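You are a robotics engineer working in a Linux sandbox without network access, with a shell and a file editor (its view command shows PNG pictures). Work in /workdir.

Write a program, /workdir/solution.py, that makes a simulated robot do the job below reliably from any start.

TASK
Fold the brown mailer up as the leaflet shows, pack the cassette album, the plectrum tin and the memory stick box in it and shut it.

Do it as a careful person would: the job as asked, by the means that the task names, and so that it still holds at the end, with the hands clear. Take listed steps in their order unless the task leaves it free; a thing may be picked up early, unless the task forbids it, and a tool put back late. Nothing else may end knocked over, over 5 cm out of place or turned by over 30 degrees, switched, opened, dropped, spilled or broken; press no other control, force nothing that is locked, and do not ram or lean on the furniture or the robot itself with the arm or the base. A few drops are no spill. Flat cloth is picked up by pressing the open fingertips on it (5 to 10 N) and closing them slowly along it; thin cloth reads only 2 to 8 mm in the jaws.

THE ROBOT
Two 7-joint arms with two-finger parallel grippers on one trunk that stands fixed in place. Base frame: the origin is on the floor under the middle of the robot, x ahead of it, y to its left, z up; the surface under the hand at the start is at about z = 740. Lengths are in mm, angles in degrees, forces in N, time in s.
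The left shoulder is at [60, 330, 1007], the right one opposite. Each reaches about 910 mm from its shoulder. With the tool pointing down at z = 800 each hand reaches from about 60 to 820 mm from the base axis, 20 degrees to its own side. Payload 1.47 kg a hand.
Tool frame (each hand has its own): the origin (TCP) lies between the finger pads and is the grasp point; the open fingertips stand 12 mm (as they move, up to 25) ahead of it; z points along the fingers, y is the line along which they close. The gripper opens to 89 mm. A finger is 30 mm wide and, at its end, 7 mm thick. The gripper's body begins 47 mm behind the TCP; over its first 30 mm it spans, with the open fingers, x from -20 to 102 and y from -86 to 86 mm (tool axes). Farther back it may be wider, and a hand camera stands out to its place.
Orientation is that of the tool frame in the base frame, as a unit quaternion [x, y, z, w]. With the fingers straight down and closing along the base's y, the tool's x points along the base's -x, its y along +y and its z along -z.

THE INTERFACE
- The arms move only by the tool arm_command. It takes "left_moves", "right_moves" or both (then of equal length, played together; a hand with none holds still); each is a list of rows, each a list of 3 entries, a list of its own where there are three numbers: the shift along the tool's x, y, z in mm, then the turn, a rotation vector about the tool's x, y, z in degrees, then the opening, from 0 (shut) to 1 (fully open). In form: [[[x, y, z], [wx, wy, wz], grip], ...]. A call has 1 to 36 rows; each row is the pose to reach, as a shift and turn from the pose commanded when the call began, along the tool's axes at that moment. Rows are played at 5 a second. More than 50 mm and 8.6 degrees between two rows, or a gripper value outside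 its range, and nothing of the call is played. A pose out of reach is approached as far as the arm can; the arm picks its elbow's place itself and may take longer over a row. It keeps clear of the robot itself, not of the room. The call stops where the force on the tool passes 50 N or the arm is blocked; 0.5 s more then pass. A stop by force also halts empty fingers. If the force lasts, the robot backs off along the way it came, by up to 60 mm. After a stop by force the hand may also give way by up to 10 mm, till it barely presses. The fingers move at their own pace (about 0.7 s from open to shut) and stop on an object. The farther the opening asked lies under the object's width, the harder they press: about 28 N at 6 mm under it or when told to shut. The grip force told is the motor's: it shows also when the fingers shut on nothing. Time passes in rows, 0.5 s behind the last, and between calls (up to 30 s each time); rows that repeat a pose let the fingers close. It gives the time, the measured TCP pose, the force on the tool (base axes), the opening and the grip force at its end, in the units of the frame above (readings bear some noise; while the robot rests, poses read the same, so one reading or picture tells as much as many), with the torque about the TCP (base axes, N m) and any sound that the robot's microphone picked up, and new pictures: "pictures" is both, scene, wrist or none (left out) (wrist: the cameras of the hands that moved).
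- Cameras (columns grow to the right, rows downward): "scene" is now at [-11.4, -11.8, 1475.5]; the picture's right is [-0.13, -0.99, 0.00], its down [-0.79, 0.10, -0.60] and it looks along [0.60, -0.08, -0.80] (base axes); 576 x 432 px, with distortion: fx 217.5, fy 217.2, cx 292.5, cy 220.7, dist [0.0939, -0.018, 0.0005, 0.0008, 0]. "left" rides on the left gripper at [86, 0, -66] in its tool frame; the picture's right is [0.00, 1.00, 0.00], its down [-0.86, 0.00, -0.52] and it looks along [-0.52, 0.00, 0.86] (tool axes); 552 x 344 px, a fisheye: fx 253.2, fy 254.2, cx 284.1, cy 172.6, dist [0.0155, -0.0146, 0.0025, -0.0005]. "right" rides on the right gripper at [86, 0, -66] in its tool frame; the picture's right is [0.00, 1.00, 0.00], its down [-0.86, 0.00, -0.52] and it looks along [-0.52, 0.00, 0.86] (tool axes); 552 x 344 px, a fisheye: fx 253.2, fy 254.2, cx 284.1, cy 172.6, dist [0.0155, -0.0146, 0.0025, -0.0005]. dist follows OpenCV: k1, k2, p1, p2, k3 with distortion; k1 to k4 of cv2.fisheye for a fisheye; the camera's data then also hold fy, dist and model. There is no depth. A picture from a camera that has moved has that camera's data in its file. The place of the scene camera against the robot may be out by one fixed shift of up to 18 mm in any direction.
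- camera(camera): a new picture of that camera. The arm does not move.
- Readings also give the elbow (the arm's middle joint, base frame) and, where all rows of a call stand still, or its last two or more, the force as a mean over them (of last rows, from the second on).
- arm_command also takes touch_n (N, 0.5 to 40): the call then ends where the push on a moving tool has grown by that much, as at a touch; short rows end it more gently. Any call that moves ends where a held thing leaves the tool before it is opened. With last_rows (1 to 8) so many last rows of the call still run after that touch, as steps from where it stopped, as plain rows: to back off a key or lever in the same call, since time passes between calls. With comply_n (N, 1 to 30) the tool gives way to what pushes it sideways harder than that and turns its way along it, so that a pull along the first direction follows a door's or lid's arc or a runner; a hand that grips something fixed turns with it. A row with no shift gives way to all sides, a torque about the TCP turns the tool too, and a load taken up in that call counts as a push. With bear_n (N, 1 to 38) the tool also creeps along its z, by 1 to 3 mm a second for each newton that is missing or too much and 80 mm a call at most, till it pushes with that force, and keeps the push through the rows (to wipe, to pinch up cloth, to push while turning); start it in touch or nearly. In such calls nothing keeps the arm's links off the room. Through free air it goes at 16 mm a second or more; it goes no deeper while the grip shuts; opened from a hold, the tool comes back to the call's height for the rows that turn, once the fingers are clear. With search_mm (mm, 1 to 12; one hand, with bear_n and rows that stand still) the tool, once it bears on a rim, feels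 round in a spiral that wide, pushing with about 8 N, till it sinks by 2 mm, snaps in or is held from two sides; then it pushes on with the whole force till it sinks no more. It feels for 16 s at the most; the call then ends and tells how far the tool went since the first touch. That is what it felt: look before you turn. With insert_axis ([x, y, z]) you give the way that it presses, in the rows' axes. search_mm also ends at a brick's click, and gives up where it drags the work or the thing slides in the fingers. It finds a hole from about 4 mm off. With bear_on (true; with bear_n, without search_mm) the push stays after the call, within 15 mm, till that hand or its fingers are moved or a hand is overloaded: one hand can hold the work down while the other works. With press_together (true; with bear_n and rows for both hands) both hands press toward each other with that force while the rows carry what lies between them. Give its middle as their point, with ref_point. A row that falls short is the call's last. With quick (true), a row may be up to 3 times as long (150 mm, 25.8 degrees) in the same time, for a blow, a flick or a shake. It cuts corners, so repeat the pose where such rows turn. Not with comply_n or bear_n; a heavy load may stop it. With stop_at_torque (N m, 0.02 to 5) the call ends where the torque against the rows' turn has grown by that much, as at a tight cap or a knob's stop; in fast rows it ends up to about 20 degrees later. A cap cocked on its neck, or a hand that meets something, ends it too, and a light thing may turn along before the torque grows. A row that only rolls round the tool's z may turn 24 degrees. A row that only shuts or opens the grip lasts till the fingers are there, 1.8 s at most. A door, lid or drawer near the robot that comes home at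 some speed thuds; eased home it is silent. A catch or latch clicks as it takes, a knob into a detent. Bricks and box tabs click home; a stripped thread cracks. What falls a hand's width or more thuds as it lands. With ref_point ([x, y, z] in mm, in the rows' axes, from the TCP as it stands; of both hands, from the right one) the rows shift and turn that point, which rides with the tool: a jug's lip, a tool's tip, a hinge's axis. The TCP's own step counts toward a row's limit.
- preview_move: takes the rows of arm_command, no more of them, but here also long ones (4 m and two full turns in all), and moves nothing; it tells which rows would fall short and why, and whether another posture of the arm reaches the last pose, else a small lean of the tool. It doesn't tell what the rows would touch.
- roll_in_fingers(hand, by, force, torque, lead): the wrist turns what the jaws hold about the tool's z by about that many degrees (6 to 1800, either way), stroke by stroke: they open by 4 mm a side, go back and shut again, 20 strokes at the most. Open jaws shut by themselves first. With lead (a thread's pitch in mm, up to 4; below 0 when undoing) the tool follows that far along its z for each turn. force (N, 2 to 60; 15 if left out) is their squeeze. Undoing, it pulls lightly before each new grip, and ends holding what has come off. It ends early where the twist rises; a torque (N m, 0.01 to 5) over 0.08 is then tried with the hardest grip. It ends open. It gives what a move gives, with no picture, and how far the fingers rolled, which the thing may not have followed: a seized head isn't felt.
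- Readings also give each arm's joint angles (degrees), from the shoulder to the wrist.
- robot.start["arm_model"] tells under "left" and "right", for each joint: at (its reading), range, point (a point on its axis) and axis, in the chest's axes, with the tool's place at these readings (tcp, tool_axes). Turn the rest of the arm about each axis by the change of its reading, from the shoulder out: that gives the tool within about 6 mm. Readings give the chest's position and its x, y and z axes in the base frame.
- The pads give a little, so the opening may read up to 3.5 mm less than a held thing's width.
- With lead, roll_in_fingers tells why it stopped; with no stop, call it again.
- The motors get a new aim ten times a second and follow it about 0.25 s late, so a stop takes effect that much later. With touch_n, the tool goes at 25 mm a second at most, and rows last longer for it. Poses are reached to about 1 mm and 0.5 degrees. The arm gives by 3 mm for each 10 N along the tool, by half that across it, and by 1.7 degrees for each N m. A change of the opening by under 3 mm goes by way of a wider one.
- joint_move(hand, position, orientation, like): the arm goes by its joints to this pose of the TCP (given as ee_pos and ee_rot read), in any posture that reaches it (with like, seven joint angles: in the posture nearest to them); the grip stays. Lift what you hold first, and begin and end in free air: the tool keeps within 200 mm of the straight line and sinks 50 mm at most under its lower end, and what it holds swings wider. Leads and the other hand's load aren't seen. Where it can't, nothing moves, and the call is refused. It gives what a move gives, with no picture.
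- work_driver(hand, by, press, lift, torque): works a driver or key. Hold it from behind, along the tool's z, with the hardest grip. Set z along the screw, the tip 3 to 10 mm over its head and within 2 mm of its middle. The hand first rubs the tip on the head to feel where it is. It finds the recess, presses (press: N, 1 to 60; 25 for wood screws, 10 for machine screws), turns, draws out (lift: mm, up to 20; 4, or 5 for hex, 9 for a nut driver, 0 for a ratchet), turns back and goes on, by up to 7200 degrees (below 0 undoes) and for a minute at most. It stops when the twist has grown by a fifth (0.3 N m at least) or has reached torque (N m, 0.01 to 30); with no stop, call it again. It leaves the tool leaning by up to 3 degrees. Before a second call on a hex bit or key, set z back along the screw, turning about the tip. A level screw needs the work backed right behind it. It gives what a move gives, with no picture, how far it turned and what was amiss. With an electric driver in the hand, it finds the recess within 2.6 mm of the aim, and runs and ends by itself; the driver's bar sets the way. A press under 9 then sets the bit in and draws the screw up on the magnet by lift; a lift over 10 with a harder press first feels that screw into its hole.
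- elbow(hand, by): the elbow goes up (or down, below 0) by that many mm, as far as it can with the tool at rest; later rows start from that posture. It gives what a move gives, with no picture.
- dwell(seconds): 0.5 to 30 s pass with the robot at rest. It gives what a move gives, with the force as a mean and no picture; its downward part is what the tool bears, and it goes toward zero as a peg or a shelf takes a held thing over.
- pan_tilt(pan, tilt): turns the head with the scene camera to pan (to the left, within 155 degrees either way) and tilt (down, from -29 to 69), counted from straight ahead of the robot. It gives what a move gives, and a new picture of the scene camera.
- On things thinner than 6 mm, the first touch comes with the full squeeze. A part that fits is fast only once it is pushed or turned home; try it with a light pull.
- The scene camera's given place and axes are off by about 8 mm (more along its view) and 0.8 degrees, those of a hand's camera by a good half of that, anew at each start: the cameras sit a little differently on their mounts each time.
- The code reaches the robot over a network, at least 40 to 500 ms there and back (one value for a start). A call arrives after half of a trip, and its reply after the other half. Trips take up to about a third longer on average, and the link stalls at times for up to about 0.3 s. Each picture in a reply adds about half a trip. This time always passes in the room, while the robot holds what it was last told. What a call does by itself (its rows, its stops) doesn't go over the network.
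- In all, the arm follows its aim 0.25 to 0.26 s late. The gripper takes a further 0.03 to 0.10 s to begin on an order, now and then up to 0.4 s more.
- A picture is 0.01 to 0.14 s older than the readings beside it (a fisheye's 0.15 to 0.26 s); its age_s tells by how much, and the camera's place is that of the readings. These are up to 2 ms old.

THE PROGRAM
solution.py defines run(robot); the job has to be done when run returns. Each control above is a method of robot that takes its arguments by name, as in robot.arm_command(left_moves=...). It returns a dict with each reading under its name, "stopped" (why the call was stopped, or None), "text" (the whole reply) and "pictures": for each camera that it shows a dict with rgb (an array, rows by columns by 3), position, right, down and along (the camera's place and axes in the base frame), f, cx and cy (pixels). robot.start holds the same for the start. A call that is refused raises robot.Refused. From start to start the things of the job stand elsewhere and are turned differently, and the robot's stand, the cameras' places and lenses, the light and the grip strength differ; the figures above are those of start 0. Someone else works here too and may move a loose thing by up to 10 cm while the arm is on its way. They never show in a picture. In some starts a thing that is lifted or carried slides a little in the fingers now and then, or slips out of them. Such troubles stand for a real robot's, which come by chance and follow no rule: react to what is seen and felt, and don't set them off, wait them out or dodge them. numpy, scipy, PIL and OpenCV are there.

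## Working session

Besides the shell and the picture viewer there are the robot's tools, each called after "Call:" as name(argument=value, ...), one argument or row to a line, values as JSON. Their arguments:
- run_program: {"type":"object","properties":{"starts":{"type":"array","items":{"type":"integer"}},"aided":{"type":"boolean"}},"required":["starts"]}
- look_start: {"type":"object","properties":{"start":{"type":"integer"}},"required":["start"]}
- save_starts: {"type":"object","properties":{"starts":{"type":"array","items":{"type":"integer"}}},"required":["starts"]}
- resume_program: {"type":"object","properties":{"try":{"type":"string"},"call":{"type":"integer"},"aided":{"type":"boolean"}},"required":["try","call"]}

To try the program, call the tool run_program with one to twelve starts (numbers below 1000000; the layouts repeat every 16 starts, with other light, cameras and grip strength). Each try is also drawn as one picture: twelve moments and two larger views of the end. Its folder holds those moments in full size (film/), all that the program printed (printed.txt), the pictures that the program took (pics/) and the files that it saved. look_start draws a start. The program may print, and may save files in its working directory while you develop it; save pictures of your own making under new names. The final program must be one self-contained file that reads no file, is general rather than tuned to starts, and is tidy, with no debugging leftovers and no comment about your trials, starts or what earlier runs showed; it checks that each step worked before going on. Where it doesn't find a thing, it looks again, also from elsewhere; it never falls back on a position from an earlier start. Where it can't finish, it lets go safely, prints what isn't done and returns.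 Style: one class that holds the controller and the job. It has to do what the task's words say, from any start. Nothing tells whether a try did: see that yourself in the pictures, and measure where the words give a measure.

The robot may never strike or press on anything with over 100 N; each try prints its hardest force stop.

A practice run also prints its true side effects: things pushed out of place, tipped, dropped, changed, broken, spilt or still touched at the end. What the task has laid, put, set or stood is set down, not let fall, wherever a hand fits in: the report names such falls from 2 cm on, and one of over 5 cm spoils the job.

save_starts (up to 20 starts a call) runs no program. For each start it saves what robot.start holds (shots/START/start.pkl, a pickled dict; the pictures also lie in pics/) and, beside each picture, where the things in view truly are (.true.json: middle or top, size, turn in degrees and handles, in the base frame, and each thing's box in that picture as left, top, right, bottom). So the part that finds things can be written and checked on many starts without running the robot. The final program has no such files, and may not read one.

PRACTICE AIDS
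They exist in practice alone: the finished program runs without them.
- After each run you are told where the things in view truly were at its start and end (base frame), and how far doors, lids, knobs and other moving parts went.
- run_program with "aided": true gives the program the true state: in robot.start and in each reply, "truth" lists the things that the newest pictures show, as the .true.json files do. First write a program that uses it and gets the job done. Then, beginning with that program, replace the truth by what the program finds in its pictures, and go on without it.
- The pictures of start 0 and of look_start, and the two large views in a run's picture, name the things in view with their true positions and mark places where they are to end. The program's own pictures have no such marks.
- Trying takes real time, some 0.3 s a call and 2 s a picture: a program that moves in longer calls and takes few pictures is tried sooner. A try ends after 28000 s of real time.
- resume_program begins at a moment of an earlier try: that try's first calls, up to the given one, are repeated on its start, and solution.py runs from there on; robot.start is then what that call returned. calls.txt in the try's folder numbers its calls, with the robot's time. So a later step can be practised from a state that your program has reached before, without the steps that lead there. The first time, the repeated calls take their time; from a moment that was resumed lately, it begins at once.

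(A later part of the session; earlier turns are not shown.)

```bash
cd /workdir; ls; wc -l src/*.py; cat src/head.py src/optics.py
```

```text
__pycache__
cam.py
clear.py
d1.py
d2.py
d3.py
g.py
kin.py
lib.py
mk.sh
mock.py
model.py
o1.py
o2.py
o3.py
o4.py
o5.py
o6.py
o7.py
o8.py
off.py
old
ops.py
pics
r2.py
reach.py
runs
shots
solution.py
src
start0
tools_view.py
v
x0.py
x1.py
x2.py
x3.py
x4.py
x5.py
  255 src/arm.py
   89 src/dev.py
  121 src/head.py
  249 src/job.py
   80 src/lid.py
   66 src/optics.py
    0 src/pack.py
  124 src/place.py
  163 src/see.py
 1147 total
"""Folds the brown mailer, packs the three things in it and shuts it.

Most places are given in the mailer's own frame: the origin lies on the table
under the middle of the base panel, u runs to the right, v toward the lid and
w up. Lengths are in mm, angles in degrees, forces in N.
"""
from collections import defaultdict
from functools import partial

import cv2
import numpy as np
from scipy.ndimage import binary_dilation
from scipy.optimize import least_squares
from scipy.spatial import cKDTree
from scipy.spatial.transform import Rotation

U, V, W = np.eye(3)
HAND = {1: 'right', -1: 'left'}          # the hand that works on each side
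SIDE = {'right': 1, 'left': -1}
OPEN = 89.0                              # widest opening of the jaws
CLEAR = 210.0                            # fingertip height for travel
CARD = 3.0                               # thickness of the card
MID = CARD / 2                           # the creases lie in its middle
WALL = 75.0                              # height of the walls
HALF_DEPTH = 56.5                        # creases of the front and back wall
CELL = 4.0                               # size of a cell in maps of the table
MAP = np.moveaxis(np.mgrid[100:1000:CELL, -700:700:CELL], 0, -1)
MOUNT_ERROR = {'scene': [15] * 3 + [1] * 3, 'left': [5] * 3 + [0.5] * 3, 'right': [5] * 3 + [0.5] * 3}
SET_TIME = 5.0                           # a crease held this long keeps more of its fold
Mishap = RuntimeError
DARK = 3.9                               # log brightness under which the grippers lie


def sin(degrees):
    return np.sin(np.radians(degrees))


def cos(degrees):
    return np.cos(np.radians(degrees))


def unit(vector):
    vector = np.asarray(vector, float)
    return vector / np.linalg.norm(vector)


def rot(axis, degrees):
    return Rotation.from_rotvec(unit(axis) * np.radians(degrees)).as_matrix()


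def pose(position, rotation):
    matrix = np.eye(4)
    matrix[:3, :3], matrix[:3, 3] = rotation, position
    return matrix


def apply(matrix, points):
    return np.asarray(points, float) @ matrix[:3, :3].T + matrix[:3, 3]


def tool(camera, toward=U, lean=0.0):
    """Tool axes: fingers down, wrist leaning one way, hand camera on one side."""
    z = -sin(lean) * unit(toward) - cos(lean) * W
    x = unit(camera - z * (z @ camera))
    return np.column_stack([x, np.cross(z, x), z])


def ahead(opening):
    """How far the fingertips stand ahead of the TCP."""
    return np.sqrt(55 ** 2 - (opening / 2 - 9) ** 2) - 29.9


def crease(point, axis, degrees):
    turn, point = rot(axis, degrees), np.array([*point, MID])
    return pose(point - turn @ point, turn)


def panels(folds):
    """Each panel's placement and flat outline for a dict of fold angles."""
    def angle(name):
        return folds.get(name, 0.0)

    def mirrored(points, s, f=1):
        return [(s * u, f * v) for u, v in points]

    def strip(half, near, far):
        return [(-half, near), (half, near), (half, far), (-half, far)]

    ear = [(85, 60), (133, 60), (137, 64), (137, 114), (112, 128), (85, 130)]
    wing = [(77, 133), (97, 138), (118, 150), (133, 165), (144.5, 181), (144.5, 211), (77, 234)]
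    flap = [(73.5, 241.5), (73.5, 290), (67, 305), (52, 311.5)]
    found = {'base': (np.eye(4), strip(88, -HALF_DEPTH, HALF_DEPTH))}
    for f, wall in ((-1, 'front'), (1, 'back')):
        place = crease((0, f * HALF_DEPTH), f * U, angle(wall))
        found[wall] = place, strip(85, f * HALF_DEPTH, f * (HALF_DEPTH + WALL))
        for s, side in HAND.items():
            name = f'{side} {wall} ear'
            found[name] = place @ crease((s * 85, 0), -s * V, angle(name)), mirrored(ear, s, f)
    lid = found['back'][0] @ crease((0, 131.5), U, angle('lid'))
    found['lid'] = lid, strip(77, 131.5, 241.5)
    found['flap'] = lid @ crease((0, 241.5), U, angle('flap')), flap + mirrored(flap[::-1], -1)
    for s, side in HAND.items():
        roll = angle(f'{side} roll') / 2
        outer = crease((s * 88.2, 0), -s * V, angle(f'{side} outer'))
        top = outer @ crease((s * 163.3, 0), -s * V, roll)
        found[f'{side} wing'] = (lid @ crease((s * 77, 0), -s * V, angle(f'{side} wing')),
                                 mirrored(wing, s))
        found[f'{side} outer'] = outer, mirrored([(88, -58), (163.3, -58), (163.3, 58), (88, 58)], s)
        found[f'{side} top'] = top, mirrored([(163.3, -54), (170.1, -54), (170.1, 54), (163.3, 54)], s)
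        found[f'{side} inner'] = (top @ crease((s * 170.1, 0), -s * V, roll),
                                  mirrored([(170.1, -54), (244, -51), (244, 51), (170.1, 54)], s))
    return found


def against(folds, name, u, v, axes, gap=0.0):
    """Where the shut fingertips stand to touch a panel's outer face at (u, v)."""
    place = panels(folds)[name][0]
    normal = -place[:3, 2]
    x, y, z = np.abs(axes.T @ normal)
    return apply(place, [u, v, 0]) + normal * (15 * x + max(4 * y, 7 * y - 2 * z) + gap)


def project(view, points):
    """Pixels at which a camera sees points of the base frame."""
    x, y, z = np.moveaxis((points - view['place'][:3, 3]) @ view['place'][:3, :3], -1, 0)
    k = view['dist']
    if view['model'] == 'fisheye':
        radius = np.hypot(x, y) + 1e-9
        angle = np.arctan2(radius, z)
        scale = angle * np.polyval([*k[3::-1], 1], angle ** 2) / radius
        x, y = x * scale, y * scale
    else:
        x, y = x / np.maximum(z, 1), y / np.maximum(z, 1)
        square = np.minimum(x * x + y * y, 4)
        scale = np.polyval([k[4], k[1], k[0], 1], square)
        x, y = (x * scale + 2 * k[2] * x * y + k[3] * (square + 2 * x * x),
                y * scale + 2 * k[3] * x * y + k[2] * (square + 2 * y * y))
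    return np.stack([view['f'] * x + view['cx'], view['fy'] * y + view['cy']], -1)


def sample(image, pixels):
    """The image's values at a grid of pixels; nan outside the picture."""
    pixels = pixels.astype(np.float32)
    return cv2.remap(image, pixels[..., 0], pixels[..., 1], cv2.INTER_LINEAR, borderValue=(np.nan,) * 3)


def brownness(rgb):
    """About 0 for greys and 1 for the card, in light or shade."""
    return 4 * (rgb[..., 0] - rgb[..., 2]) / (rgb.sum(-1) + 30)


def rim(outline, spacing, inset=0.0):
    """Points along a convex outline, and the outward direction at each."""
    corners, points, normals = np.array(outline, float), [], []
    for start, end in zip(corners, np.roll(corners, -1, 0)):
        length = np.linalg.norm(end - start)
        normal = np.array([end[1] - start[1], start[0] - end[0]]) / length
        normal *= np.sign(normal @ (start - corners.mean(0)))
        count = max(1, round((length - 2 * inset) / spacing))
        parts = (inset + (np.arange(count) + 0.5) * (length - 2 * inset) / count) / length
        points.append(start + parts[:, None] * (end - start))
        normals.append(np.tile(normal, (count, 1)))
    return np.vstack(points), np.vstack(normals)


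def first_hit(placed, eye, points):
    """The index of the first panel on the ray through each point; -1 for none."""
    nearest, found = np.full(len(points), np.inf), np.full(len(points), -1)
    for index, (place, outline) in enumerate(placed):
        origin, rays = (eye - place[:3, 3]) @ place[:3, :3], (points - eye) @ place[:3, :3]
        reach = (MID - origin[2]) / (rays[:, 2] + 1e-9)
        corners = np.array(outline, float)
        sides = np.roll(corners, -1, 0) - corners
        offsets = (origin[:2] + reach[:, None] * rays[:, :2])[:, None] - corners
        turns = sides[:, 0] * offsets[..., 1] - sides[:, 1] * offsets[..., 0]
        hit = ((turns >= 0).all(1) | (turns <= 0).all(1)) & (reach > 0) & (reach < nearest)
        nearest[hit], found[hit] = reach[hit], index
    return found


def level(x, y, yaw, z):
    return pose([x, y, z], rot(W, yaw))


def heading(matrix):
    return np.degrees(np.arctan2(matrix[1, 0], matrix[0, 0]))
```

```bash
cd /workdir; cat src/arm.py
```

```text
class MailerJob:
    """The controller of both arms, the seeing and the steps of the job."""

    def __init__(self, robot):
        self.robot = robot
        self.last = robot.start
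        self.model = robot.start['arm_model']
        self.chest = pose(robot.start['chest position'], np.array(robot.start['chest axes']).T)
        self.aim = {hand: self.measured(hand) for hand in SIDE}
        self.grip = {hand: OPEN for hand in SIDE}
        self.frame = level(380, 0, -90, 740)     # the mailer's frame in the base frame
        self.mounts = {camera: np.zeros(6) for camera in MOUNT_ERROR}
        self.folds = defaultdict(float)                  # fold angles as last seen
        self.holding = set()             # the hands that press on the mailer
        self.seated = set()              # the sides whose tabs have clicked home
        self.clicks = 0                  # clicks heard so far

    # ------------------------------------------------------------ kinematics

    def shoulder(self, hand):
        return apply(self.chest, self.model[hand]['point'][0])

    def homeward(self, hand, point):
        """The level way from a point of the mailer's frame to a hand's shoulder, in the mailer's axes."""
        return (apply(np.linalg.inv(self.frame), self.shoulder(hand)) - point) * [1, 1, 0]

    def forward(self, hand, joints):
        """The TCP's pose and the joints' places and axes."""
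        model, chain, points, axes = self.model[hand], self.chest, [], []
        directions = np.array([unit(axis) for axis in model['axis']])
        turns = Rotation.from_rotvec(directions * np.radians(joints - model['at'])[:, None])
        for point, axis, turn in zip(np.array(model['point']), directions, turns.as_matrix()):
            points.append(apply(chain, point))
            axes.append(chain[:3, :3] @ axis)
            chain = chain @ pose(point - turn @ point, turn)
        return chain @ pose(model['tcp'], np.array(model['tool_axes']).T), np.array(points), np.array(axes)

    def inverse(self, hand, goal, joints):
        """Joint angles for a pose, elbow up, and by how much they miss it."""
        low, high = np.array(self.model[hand]['range']).T
        joints = np.array(joints, float)
        for count in range(60):
            tcp, points, axes = self.forward(hand, joints)
            error = np.r_[(goal[:3, 3] - tcp[:3, 3]) / 300,
                          Rotation.from_matrix(goal[:3, :3] @ tcp[:3, :3].T).as_rotvec()]
            jacobian = np.vstack([np.cross(axes, tcp[:3, 3] - points).T / 300, axes.T])
            solver = jacobian.T @ np.linalg.inv(jacobian @ jacobian.T + 1e-3 * np.eye(6))
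            upright = np.zeros(7)
            upright[2] = -0.15 * np.radians(joints[2]) * (count < 35)
            step = np.degrees(solver @ (error - jacobian @ upright) + upright)
            step *= min(1, 20 / (np.abs(step).max() + 1e-9))
            joints = np.clip(joints + step, low + 4, high - 4)
            if np.abs(step).max() < 0.02:
                break
        return joints, 300 * np.linalg.norm(error)

    def posture(self, hand, goal):
        """The plainest posture that reaches a pose, and by how much it misses."""
        wrist = goal[:3, 3] - 240 * goal[:3, 2] - self.shoulder(hand)
        heading = -SIDE[hand] * np.degrees(np.arctan2(wrist[1], wrist[0]))
        tried = [self.inverse(hand, goal, [-heading, 0, 0, 90, 0, bend, roll])
                 for bend in (80, 20) for roll in (0, 110, -110)]

        def cost(solution):
            q, miss = solution
            return 50 * miss + abs(q[2]) + 0.5 * abs(q[4]) + 0.2 * abs(q[6]) + max(0, 20 - q[5])
        return min(tried, key=cost)

    # ---------------------------------------------------------------- motion

    def measured(self, hand):
        return pose(self.last[f'{hand}_ee_pos'], Rotation.from_quat(self.last[f'{hand}_ee_rot']).as_matrix())

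    def force(self, hand):
        """Force on the tool, in the mailer's axes."""
        return self.frame[:3, :3].T @ self.last.get(f'{hand}_mean force', self.last[f'{hand}_force'])

    def fingertip(self, hand):
        """Where the fingertips are, in the mailer's frame."""
        reach = ahead(max(0.0, self.last[f'{hand}_opening']))
        return apply(np.linalg.inv(self.frame) @ self.measured(hand), reach * W)

    def at(self, point, axes, opening=0.0):
        """The TCP pose that puts the fingertips at a point of the mailer's frame."""
        return self.frame @ pose(np.asarray(point, float) - ahead(opening) * axes[:, 2], axes)

    def shifted(self, hand, shift):
        goal = self.aim[hand].copy()
        goal[:3, 3] += self.frame[:3, :3] @ shift
        return goal

    def call(self, control, **arguments):
        """Uses a control of the robot; tells whether it was stopped."""
        try:
            self.last = control(**arguments)
        except self.robot.Refused as refusal:
            raise Mishap(f'a move was refused: {refusal}') from None
        self.clicks += sum(line.count('click') for line in self.last['text'].splitlines() if line.startswith('heard'))
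        if self.last['stopped']:
            self.aim = {hand: self.measured(hand) for hand in SIDE}
        return bool(self.last['stopped'])

    def move_both(self, paths, step=30, turn=7, rest=0, openings=None, **options):
        """Takes each hand along straight lines through its list of poses.

        An opening is one value for a hand's whole path or one for each pose.
        """
        rows = {hand: [] for hand in paths}
        start = {hand: self.aim[hand] for hand in paths}
        grips = {hand: np.broadcast_to((openings or {}).get(hand, self.grip[hand]), len(paths[hand]))
                 for hand in paths}
        for index, goals in enumerate(zip(*paths.values())):
            changes = {hand: (goal[:3, 3] - start[hand][:3, 3],
                              Rotation.from_matrix(start[hand][:3, :3].T @ goal[:3, :3]).as_rotvec())
                       for hand, goal in zip(paths, goals)}
            count = max(max(np.linalg.norm(shift) / step, np.degrees(np.linalg.norm(twist)) / turn, 1)
                        for shift, twist in changes.values())
            for hand, (shift, twist) in changes.items():
                for part in np.linspace(0, 1, int(np.ceil(count)) + 1)[1:]:
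                    turned = start[hand][:3, :3] @ Rotation.from_rotvec(part * twist).as_matrix()
                    rows[hand].append((pose(start[hand][:3, 3] + part * shift, turned), grips[hand][index]))
                start[hand] = rows[hand][-1][0]
        for listed in rows.values():
            listed += listed[-1:] * rest
        for first in range(0, max(map(len, rows.values())), 36):
            moves = {}
            for hand, listed in rows.items():
                steps = [(np.linalg.inv(self.aim[hand]) @ goal, grip) for goal, grip in listed[first:first + 36]]
                moves[f'{hand}_moves'] = [
                    [each[:3, 3].tolist(), Rotation.from_matrix(each[:3, :3]).as_rotvec(degrees=True).tolist(),
                     float(grip / OPEN)] for each, grip in steps]
                self.aim[hand], self.grip[hand] = listed[first:first + 36][-1]
            if self.call(self.robot.arm_command, **moves, **options):
                if 'touch_n' in options or 'held thing left' in self.last['stopped']:
                    return True
                raise Mishap(f"an arm was stopped: {self.last['stopped']}")
        return False

    def move(self, hand, poses, opening=None, **options):
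        """Moves one hand; tells whether a touch or a slip ended the move."""
        return self.move_both({hand: poses}, openings=None if opening is None else {hand: opening}, **options)

    def set_jaws(self, hand, opening):
        if opening != self.grip[hand]:
            self.move(hand, [self.aim[hand]], opening, rest=2)

    def wait(self, seconds):
        self.call(self.robot.dwell, seconds=seconds)

    def lift(self, hand, height=CLEAR):
        rise = height - self.fingertip(hand)[2]
        if rise > 10:
            self.move(hand, [self.shifted(hand, min(rise, 20) * W), self.shifted(hand, rise * W)], step=40)

    def fly(self, hand, goal):
        """Goes through free air to a pose, in the plainest posture."""
        joints, miss = self.posture(hand, goal)
        if miss > 3:
            raise Mishap(f'a place is out of the reach of the {hand} arm')
        if self.call(self.robot.joint_move, hand=hand, position=goal[:3, 3].tolist(), like=joints.tolist(),
                     orientation=Rotation.from_matrix(goal[:3, :3]).as_quat().tolist()):
            raise Mishap(f"an arm was stopped: {self.last['stopped']}")
        self.aim[hand] = goal

    def within_reach(self, hand, goal):
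        """A pose in free air, drawn toward the shoulder as far as the arm's length asks."""
        wrist = goal[:3, 3] - 240 * goal[:3, 2] - self.shoulder(hand)
        excess = np.hypot(*wrist[:2]) - np.sqrt(660 ** 2 - wrist[2] ** 2)
        return pose(goal[:3, 3] - max(0, excess) * unit(wrist * [1, 1, 0]), goal[:3, :3])

    def approach(self, hand, point, axes, opening=0.0, height=CLEAR):
        """Up, across and down to a fingertip point."""
        self.lift(hand, height)
        self.fly(hand, self.at([*point[:2], max(height, point[2])], axes, opening))
        if point[2] < height - 70:
            self.move(hand, [self.at(point + 60 * W, axes, opening)], opening, rest=1)
        else:
            self.set_jaws(hand, opening)
        self.move(hand, [self.at(point, axes, opening)], step=12)
        if np.linalg.norm(self.fingertip(hand) - point) > 8:
            self.aim[hand] = self.measured(hand)
            raise Mishap(f'the {hand} hand could not get to its place')

    def park(self, hand, out=250):
        """Takes a hand up to its own side, from where its camera sees the mailer."""
        s = SIDE[hand]
        goal = self.within_reach(hand, self.at([s * out, 10, 260], tool(s * U, s * U, 20)))
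        if np.abs(self.aim[hand] - goal)[:3].dot([100, 100, 100, 1]).max() > 25:
            self.lift(hand)
            self.fly(hand, goal)

    def load(self, hand, wanted, present=(0, 0, 0)):
        """Shifts the aim of a hand in touch until it bears the wanted force."""
        inward = self.frame[:3, :3].T @ (self.shoulder(hand) - self.aim[hand][:3, 3])
        inward = unit(inward * [1, 1, 0])
        across = np.cross(W, inward)
        give = (0.5 * np.outer(inward, inward) + 0.7 * np.outer(across, across) + 0.55 * np.outer(W, W)
                - 0.24 * (np.outer(inward, W) + np.outer(W, inward)))
        missing = wanted - present
        for _ in range(3):
            self.move(hand, [self.shifted(hand, -give @ missing)], step=4, rest=4)
            missing = wanted - self.force(hand)
            if np.linalg.norm(missing) < 2.5:
                break

    def hold_down(self, hand, point, axes, brace=(0, 0, 0)):
        """Presses the shut fingertips on a point of the card and leaves them there."""
        point = np.asarray(point, float) + (15 * abs(axes[2, 0]) + 5 * abs(axes[2, 1])) * W
        if hand in self.holding and np.linalg.norm(self.fingertip(hand) - point) < 12:
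            if self.force(hand)[2] < 20:
                self.load(hand, 28 * W + brace, self.force(hand))
            return
        if self.holding:
            self.let_go()
            self.look()
        self.park(HAND[-SIDE[hand]])
        self.approach(hand, point + 6 * W, axes)
        if not self.move(hand, [self.shifted(hand, -14 * W)], step=1.5, touch_n=3):
            raise Mishap('the holding hand met nothing')
        self.holding.add(hand)
        self.load(hand, 28 * W + brace)
        self.look()
        if np.linalg.norm(self.fingertip(hand) - point) > 12:
            raise Mishap('the mailer was not where it had been seen')

    def let_go(self):
        """Eases the push of the holding hand off and lifts it."""
        while self.holding:
            hand = self.holding.pop()
            self.move(hand, [self.measured(hand)], step=4)
            self.lift(hand)

    def withdraw(self):
        """Takes both hands off the work after a mishap."""
        for hand in sorted(SIDE, key=self.holding.__contains__):
            self.move(hand, [self.measured(hand)], step=4)
            if self.last[f'{hand}_opening'] > 1.5:
                self.set_jaws(hand, max(self.grip[hand], self.last[f'{hand}_opening'] + 30, 40))
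            self.lift(hand)
        self.holding.clear()

    def achieve(self, what, step, ranges, done, tries=3):
        """Does a step and looks at the creases that it moves, until it has worked."""
        for _ in range(tries):
            if done():
                return
            try:
                step()
            except Mishap as mishap:
                print(f'{what}: {mishap}')
                self.withdraw()
            self.look(ranges)
        if not done():
            raise Mishap(f'{what} did not work')
```

```bash
cd /workdir; cat src/job.py
```

```text
    # --------------------------------------------------------------- folding

    def pry(self, hand, hinge, out, length, axes, angle=42):
        """Raises a flat panel by pushing the fingertips against its free edge."""
        def edge(radius, slope):
            return self.at(hinge + out * (radius * cos(slope) + 15) + (radius * sin(slope) + 0.3) * W, axes)

        self.approach(hand, hinge + out * (length + 22) + 7 * W, axes)
        radius = length - 4
        self.move(hand, [edge(length + 6, -0.5), edge(length, -0.5), edge(radius, 0)], step=2, rest=4)
        for _ in range(3):
            missing = 10.5 - self.force(hand) @ out
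            if missing < 1.2:
                break
            radius -= min(4.0, 0.7 * missing)
            self.move(hand, [edge(radius, 0)], step=2, rest=4)
        self.note('pry', radius - length, self.force(hand), self.fingertip(hand))
        self.move(hand, [edge(radius, slope) for slope in np.linspace(0, angle, 31)[1:]], rest=5)
        self.note('top', self.force(hand), self.fingertip(hand))
        self.move(hand, [self.shifted(hand, out * (length * (1 - cos(angle)) + 14))], step=8)

    def fold_over(self, hand, hinge, out, length, axes, start, peak, press=0):
        """Pushes a raised panel over to the peak angle, holds it there and lets it come back."""
        below = min(0.2 * length, max(3.0, length * sin(start)))

        def beside(angle):
            height = max(1.0, length * sin(angle) + MID - below * (1 - angle / 600))
            return self.at(hinge + out * (length * cos(angle) + MID * sin(angle) + 14.5) + height * W, axes)

        def upon(angle, gap=0.0):
            along, normal = out * cos(angle) + W * sin(angle), out * sin(angle) - W * cos(angle)
            return self.at(hinge + MID * W + 0.8 * length * along + (MID + gap) * normal + 15 * out, axes)

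        first = hinge + out * (length + 22) + 4 * W
        if np.linalg.norm(self.fingertip(hand) - first) > length:
            self.approach(hand, first, axes)
        else:
            self.move(hand, [self.at(first, axes)], step=12)
        self.move(hand, [beside(angle) for angle in np.linspace(8, 85, 12)]
                  + [upon(angle) for angle in np.linspace(95, peak, 9)], step=8, rest=4)
        if press:
            self.note('before', self.force(hand), self.fingertip(hand), look=True)
            self.load(hand, press * W, self.force(hand))
        self.wait(SET_TIME)
        self.note('peak', self.force(hand), self.fingertip(hand), look=True)
        self.move(hand, [upon(angle, 2) for angle in np.linspace(peak, 78, 8)], step=12)
        self.lift(hand)

    def fold_wing(self, s):
        hinge, held = np.array([77.0 * s, 194, 0]), np.array([-22 * s, 158, CARD])
        lean = np.clip((np.linalg.norm(self.homeward(HAND[s], hinge - 22 * s * U)) - 665) / 3, 0, 25)
        axes = tool(s * U, -V, lean)
        self.hold_down(HAND[-s], held, tool(V, self.homeward(HAND[-s], held), 28), -3 * s * U)
        hinge[2] += 7 * sin(lean)
        if self.folds[f'{HAND[s]} wing'] < 12:
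            self.pry(HAND[s], hinge, s * U, 67.5, axes)
        self.fold_over(HAND[s], hinge, s * U, 67.5, axes, 17, 164)

    def pry_front(self):
        self.hold_down('left', [0, 5, CARD], tool(V, V / 3 - U, 28), 4 * V)
        self.pry('right', np.array([20, -HALF_DEPTH, 0]), -V, WALL, tool(V))

    def swing_back(self, s, peak, end):
        """Pinches a wing, which keeps the lid level, and swings the back wall forward by it."""
        def pinch(back, lid):
            place = panels({'back': back, 'lid': lid})['lid'][0]
            return self.at(apply(place, [77 * s, 158, CARD + 1]), place[:3, :3] @ tool(V), 3)

        def swing(first, last):
            return [pinch(angle, -min(angle, 137)) for angle in np.linspace(first, last, 2 + int(abs(last - first) / 6))]

        hand, back, lid = HAND[s], self.folds['back'], self.folds['lid']
        place = panels(self.folds)['lid'][0]
        self.approach(hand, apply(place, [75 * s, 158, 55]), place[:3, :3] @ tool(V), 40)
        self.move(hand, [pinch(back, lid)], step=6, rest=2)
        self.set_jaws(hand, 0)
        if self.last[f'{hand}_opening'] < 1.5:
            raise Mishap('the fingers missed the wing')
        self.move(hand, [pinch(back, angle) for angle in np.linspace(lid, -back, 5)] + swing(back, peak), rest=2)
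        self.wait(SET_TIME)
        self.note('peak', self.force(hand), self.fingertip(hand))
        self.move(hand, swing(peak, end), rest=4)
        self.load(hand, W, self.force(hand))
        self.set_jaws(hand, 40)

    def raise_back(self):
        s = min(HAND, key=lambda s: np.linalg.norm(self.homeward(HAND[s], [77 * s, 158, 0])))
        held = np.array([-40 * s, -37, CARD])
        self.hold_down(HAND[-s], held, tool(-s * U, self.homeward(HAND[-s], held), 28))
        self.swing_back(s, 163, 92)
        self.folds.update(back=78, lid=-86)

    def hold_side(self, s):
        self.hold_down(HAND[s], [125 * s, 5, CARD], tool(s * U, s * U, 25))

    def hold_base(self, s):
        self.hold_down(HAND[s], [25 * s, -5, CARD], tool(V, s * U - 0.4 * V, 13), 2 * s * U)

    def raise_front(self):
        self.hold_side(-1)
        self.fold_over('right', np.array([-30, -HALF_DEPTH, 0]), -V, WALL, tool(V), 17, 152, 14)
        self.folds['front'] = 86

    def tuck_ear(self, s, f):
        """Sweeps the ear of a standing wall round into the box."""
        hand, wall = HAND[s], 'back' if f > 0 else 'front'
        name, (height, lean) = f'{hand} {wall} ear', (18, 35) if f > 0 else (31, 12)
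        axes = tool(V, s * U, lean)

        def touching(angle, gap=0.0):
            if angle < 0:
                return np.array([s * (121 + 0.3 * angle), f * (HALF_DEPTH + 16.5 - 52 * sin(angle)), height + 1])
            return against({wall: self.folds[wall], name: angle}, name, s * 121, f * (HALF_DEPTH + height), axes, gap)

        self.hold_base(-s)
        start, peak = min(self.folds[name] - 20, 20), 146 if self.folds[name] < 30 else 155
        self.approach(hand, touching(max(start, -70)) + 4 * f * V, axes)
        self.move(hand, [self.at(touching(angle), axes) for angle in np.arange(peak, start, -10)[::-1]],
                  step=10, rest=2)
        self.wait(SET_TIME)
        self.move(hand, [self.at(touching(angle, 1), axes) for angle in np.linspace(peak, 85, 7)[1:]], step=12)

    def straighten_front(self):
        """Nudges the front wall upright again; its crease then keeps it there."""
        axes = tool(V, -U, 10)
        self.hold_base(1)
        self.approach('left', np.array([-65, -HALF_DEPTH - 48, 50]), axes)
        self.move('left', [self.at([-65, -HALF_DEPTH - 12, 50], axes)], step=6, rest=3)
        self.move('left', [self.shifted('left', -15 * V)], step=6)

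    def straighten_back(self):
        self.hold_base(1)
        self.swing_back(-1, 102, 94)

    def hold_for_side(self, s, lifting):
        """Holds the mailer from the far side: by the finished wall, else by the base or the flat wall."""
        if self.rolled(-s):
            self.hold_down(HAND[-s], [-85 * s, -10, WALL + CARD], tool(-s * U, -s * U, 25))
        elif lifting:
            self.hold_base(-s)
        else:
            self.hold_side(-s)

    def rolled(self, s):
        return s in self.seated and self.folds[f'{HAND[s]} outer'] > 82

    def pry_side(self, s):
        self.hold_for_side(s, lifting=True)
        self.pry(HAND[s], np.array([166.7 * s, 0, 0]), s * U, 77.3, tool(s * U), 55)

    def roll_side(self, s):
        """Stands a side wall up, rolls its inner wall over the ears and pinches it home."""
        hand = HAND[s]

        def touching(outer, roll, along, opening, lean):
            place = panels({f'{hand} outer': outer, f'{hand} roll': roll})[f'{hand} inner'][0]
            slope = outer + roll
            axes = rot(U, np.interp(slope, [90, 170], [0, 20])) @ tool(V, s * U, lean)
            if slope < 90:
                point = apply(place, [244 * s, -10, 0]) - (74 - along) * W
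                point[2] = max(point[2], 4)
            else:
                point = apply(place, [(170 + along) * s, -10, 0])
            point[2] += 15 * axes[2, 0] * np.interp(slope, [180, 250], [1, 0])
            back = np.interp(slope, [130, 180, 200], [5, 3, 0])
            outward = axes[:, 1] * np.sign(s * axes[0, 1])
            return self.at(point + (back + opening / 2) * outward, axes, opening)

        def play(keys, count, **options):
            keys = np.array(keys, float)
            rows = np.column_stack([np.interp(np.linspace(0, len(keys) - 1, count), range(len(keys)), column)
                                    for column in keys.T])
            rows[:, 3] = 4 * np.round(rows[:, 3] / 4)
            return self.move(hand, [touching(*row) for row in rows], rows[:, 3], step=12, **options)

        self.hold_for_side(s, lifting=False)
        self.approach(hand, np.array([260 * s, -10, 5]), tool(V, s * U, 20))
        play([(0, 10, 44, 0, 20), (0, 26, 44, 0, 20), (12, 39, 44, 0, 20), (30, 46, 46, 0, 20), (45, 48, 50, 0, 20)], 16)
        self.note('a', self.force(hand), look=True)
        play([(45, 48, 50, 0, 20), (70, 52, 52, 16, 12), (91, 58, 52, 36, 5), (91, 74, 51, 52, 0), (91, 89, 50, 64, 0)], 24)
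        self.note('b', self.force(hand), look=True)
        for first in (0, 60, 75):
            keys = [(90, 90 + down, 50, 12 - down / 30 + 50 * cos(down), 0) for down in range(first, 91, 15)]
            if not play(keys, 3 * len(keys), rest=3):
                break
        self.note('d', self.force(hand), self.force(HAND[-s]), self.last[f'{hand}_opening'], self.last[f'{hand}_grasp_force'], look=True)
        if self.seat_tabs(hand):
            self.seated.add(s)
        self.folds.update({f'{hand} outer': 90, f'{hand} roll': 180})

    def seat_tabs(self, hand):
        """With a rolled wall between the jaws, presses its top with the palm until both tabs click."""
        heard = self.clicks

        def seated():
            return self.clicks >= heard + 2 or self.fingertip(hand)[2] < 16.3

        self.move(hand, [self.shifted(hand, -9 * W)], step=3, rest=4)
        for _ in range(3):
            for push in (28, 38, 44):
                if not seated():
                    self.load(hand, push * W, self.force(hand))
                    self.note('load', self.force(hand), self.fingertip(hand))
            if not seated():
                self.set_jaws(hand, 0)
                self.set_jaws(hand, 16)
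                self.move(hand, [self.shifted(hand, W / 2)], rest=8)
                self.note('again', self.force(hand), self.fingertip(hand), self.clicks, look=True)
            done = seated()
            self.move(hand, [pose(self.measured(hand)[:3, 3] + W, self.aim[hand][:3, :3])], step=5)
            if done:
                break
            self.move(hand, [self.aim[hand]], 8, rest=5)
        self.set_jaws(hand, 44)
        return done

    def fold_box(self):
        """Folds the flat blank into an open box."""
        def stands(name, least):
            return lambda: self.folds[name] >= least

        ears = {wall: {f'{hand} {wall} ear': (-45, 10) for hand in SIDE} for wall in ('front', 'back')}
        for s, hand in HAND.items():
            name = f'{hand} wing'
            self.achieve(f'folding the {name}', partial(self.fold_wing, s), {name: (0, 130)}, stands(name, 78))
        self.achieve('lifting the front wall', self.pry_front, {'front': (0, 50)}, stands('front', 9))
        self.achieve('raising the back wall', self.raise_back,
                     {'back': (0, 110), 'lid': (-120, 30), 'flap': (-25, 25), **ears['back']},
                     lambda: self.folds['back'] > 62 and self.folds['lid'] < -62)
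        self.achieve('raising the front wall', self.raise_front, {'front': (0, 115), **ears['front']},
                     stands('front', 70))
        for s, hand in HAND.items():
            for f, wall in ((-1, 'front'), (1, 'back')):
                name = f'{hand} {wall} ear'
                self.achieve(f'turning the {name} in', partial(self.tuck_ear, s, f),
                             {wall: (55, 105), name: (-45, 125)}, stands(name, 62))
        if self.folds['front'] < 84:
            self.straighten_front()
            self.look({'front': (55, 110)})
        if self.folds['back'] < 81:
            self.straighten_back()
            self.look({'back': (55, 110), 'lid': (-115, -55)})
        for s in (-1, 1):
            outer, roll = f'{HAND[s]} outer', f'{HAND[s]} roll'
            self.achieve(f'lifting the {HAND[s]} wall', partial(self.pry_side, s), {roll: (0, 70)}, stands(roll, 14))
            self.achieve(f'rolling the {HAND[s]} wall', partial(self.roll_side, s),
                         {outer: (0, 100), 'back': (70, 100), 'front': (70, 100)},
                         partial(self.rolled, s), 1)
```

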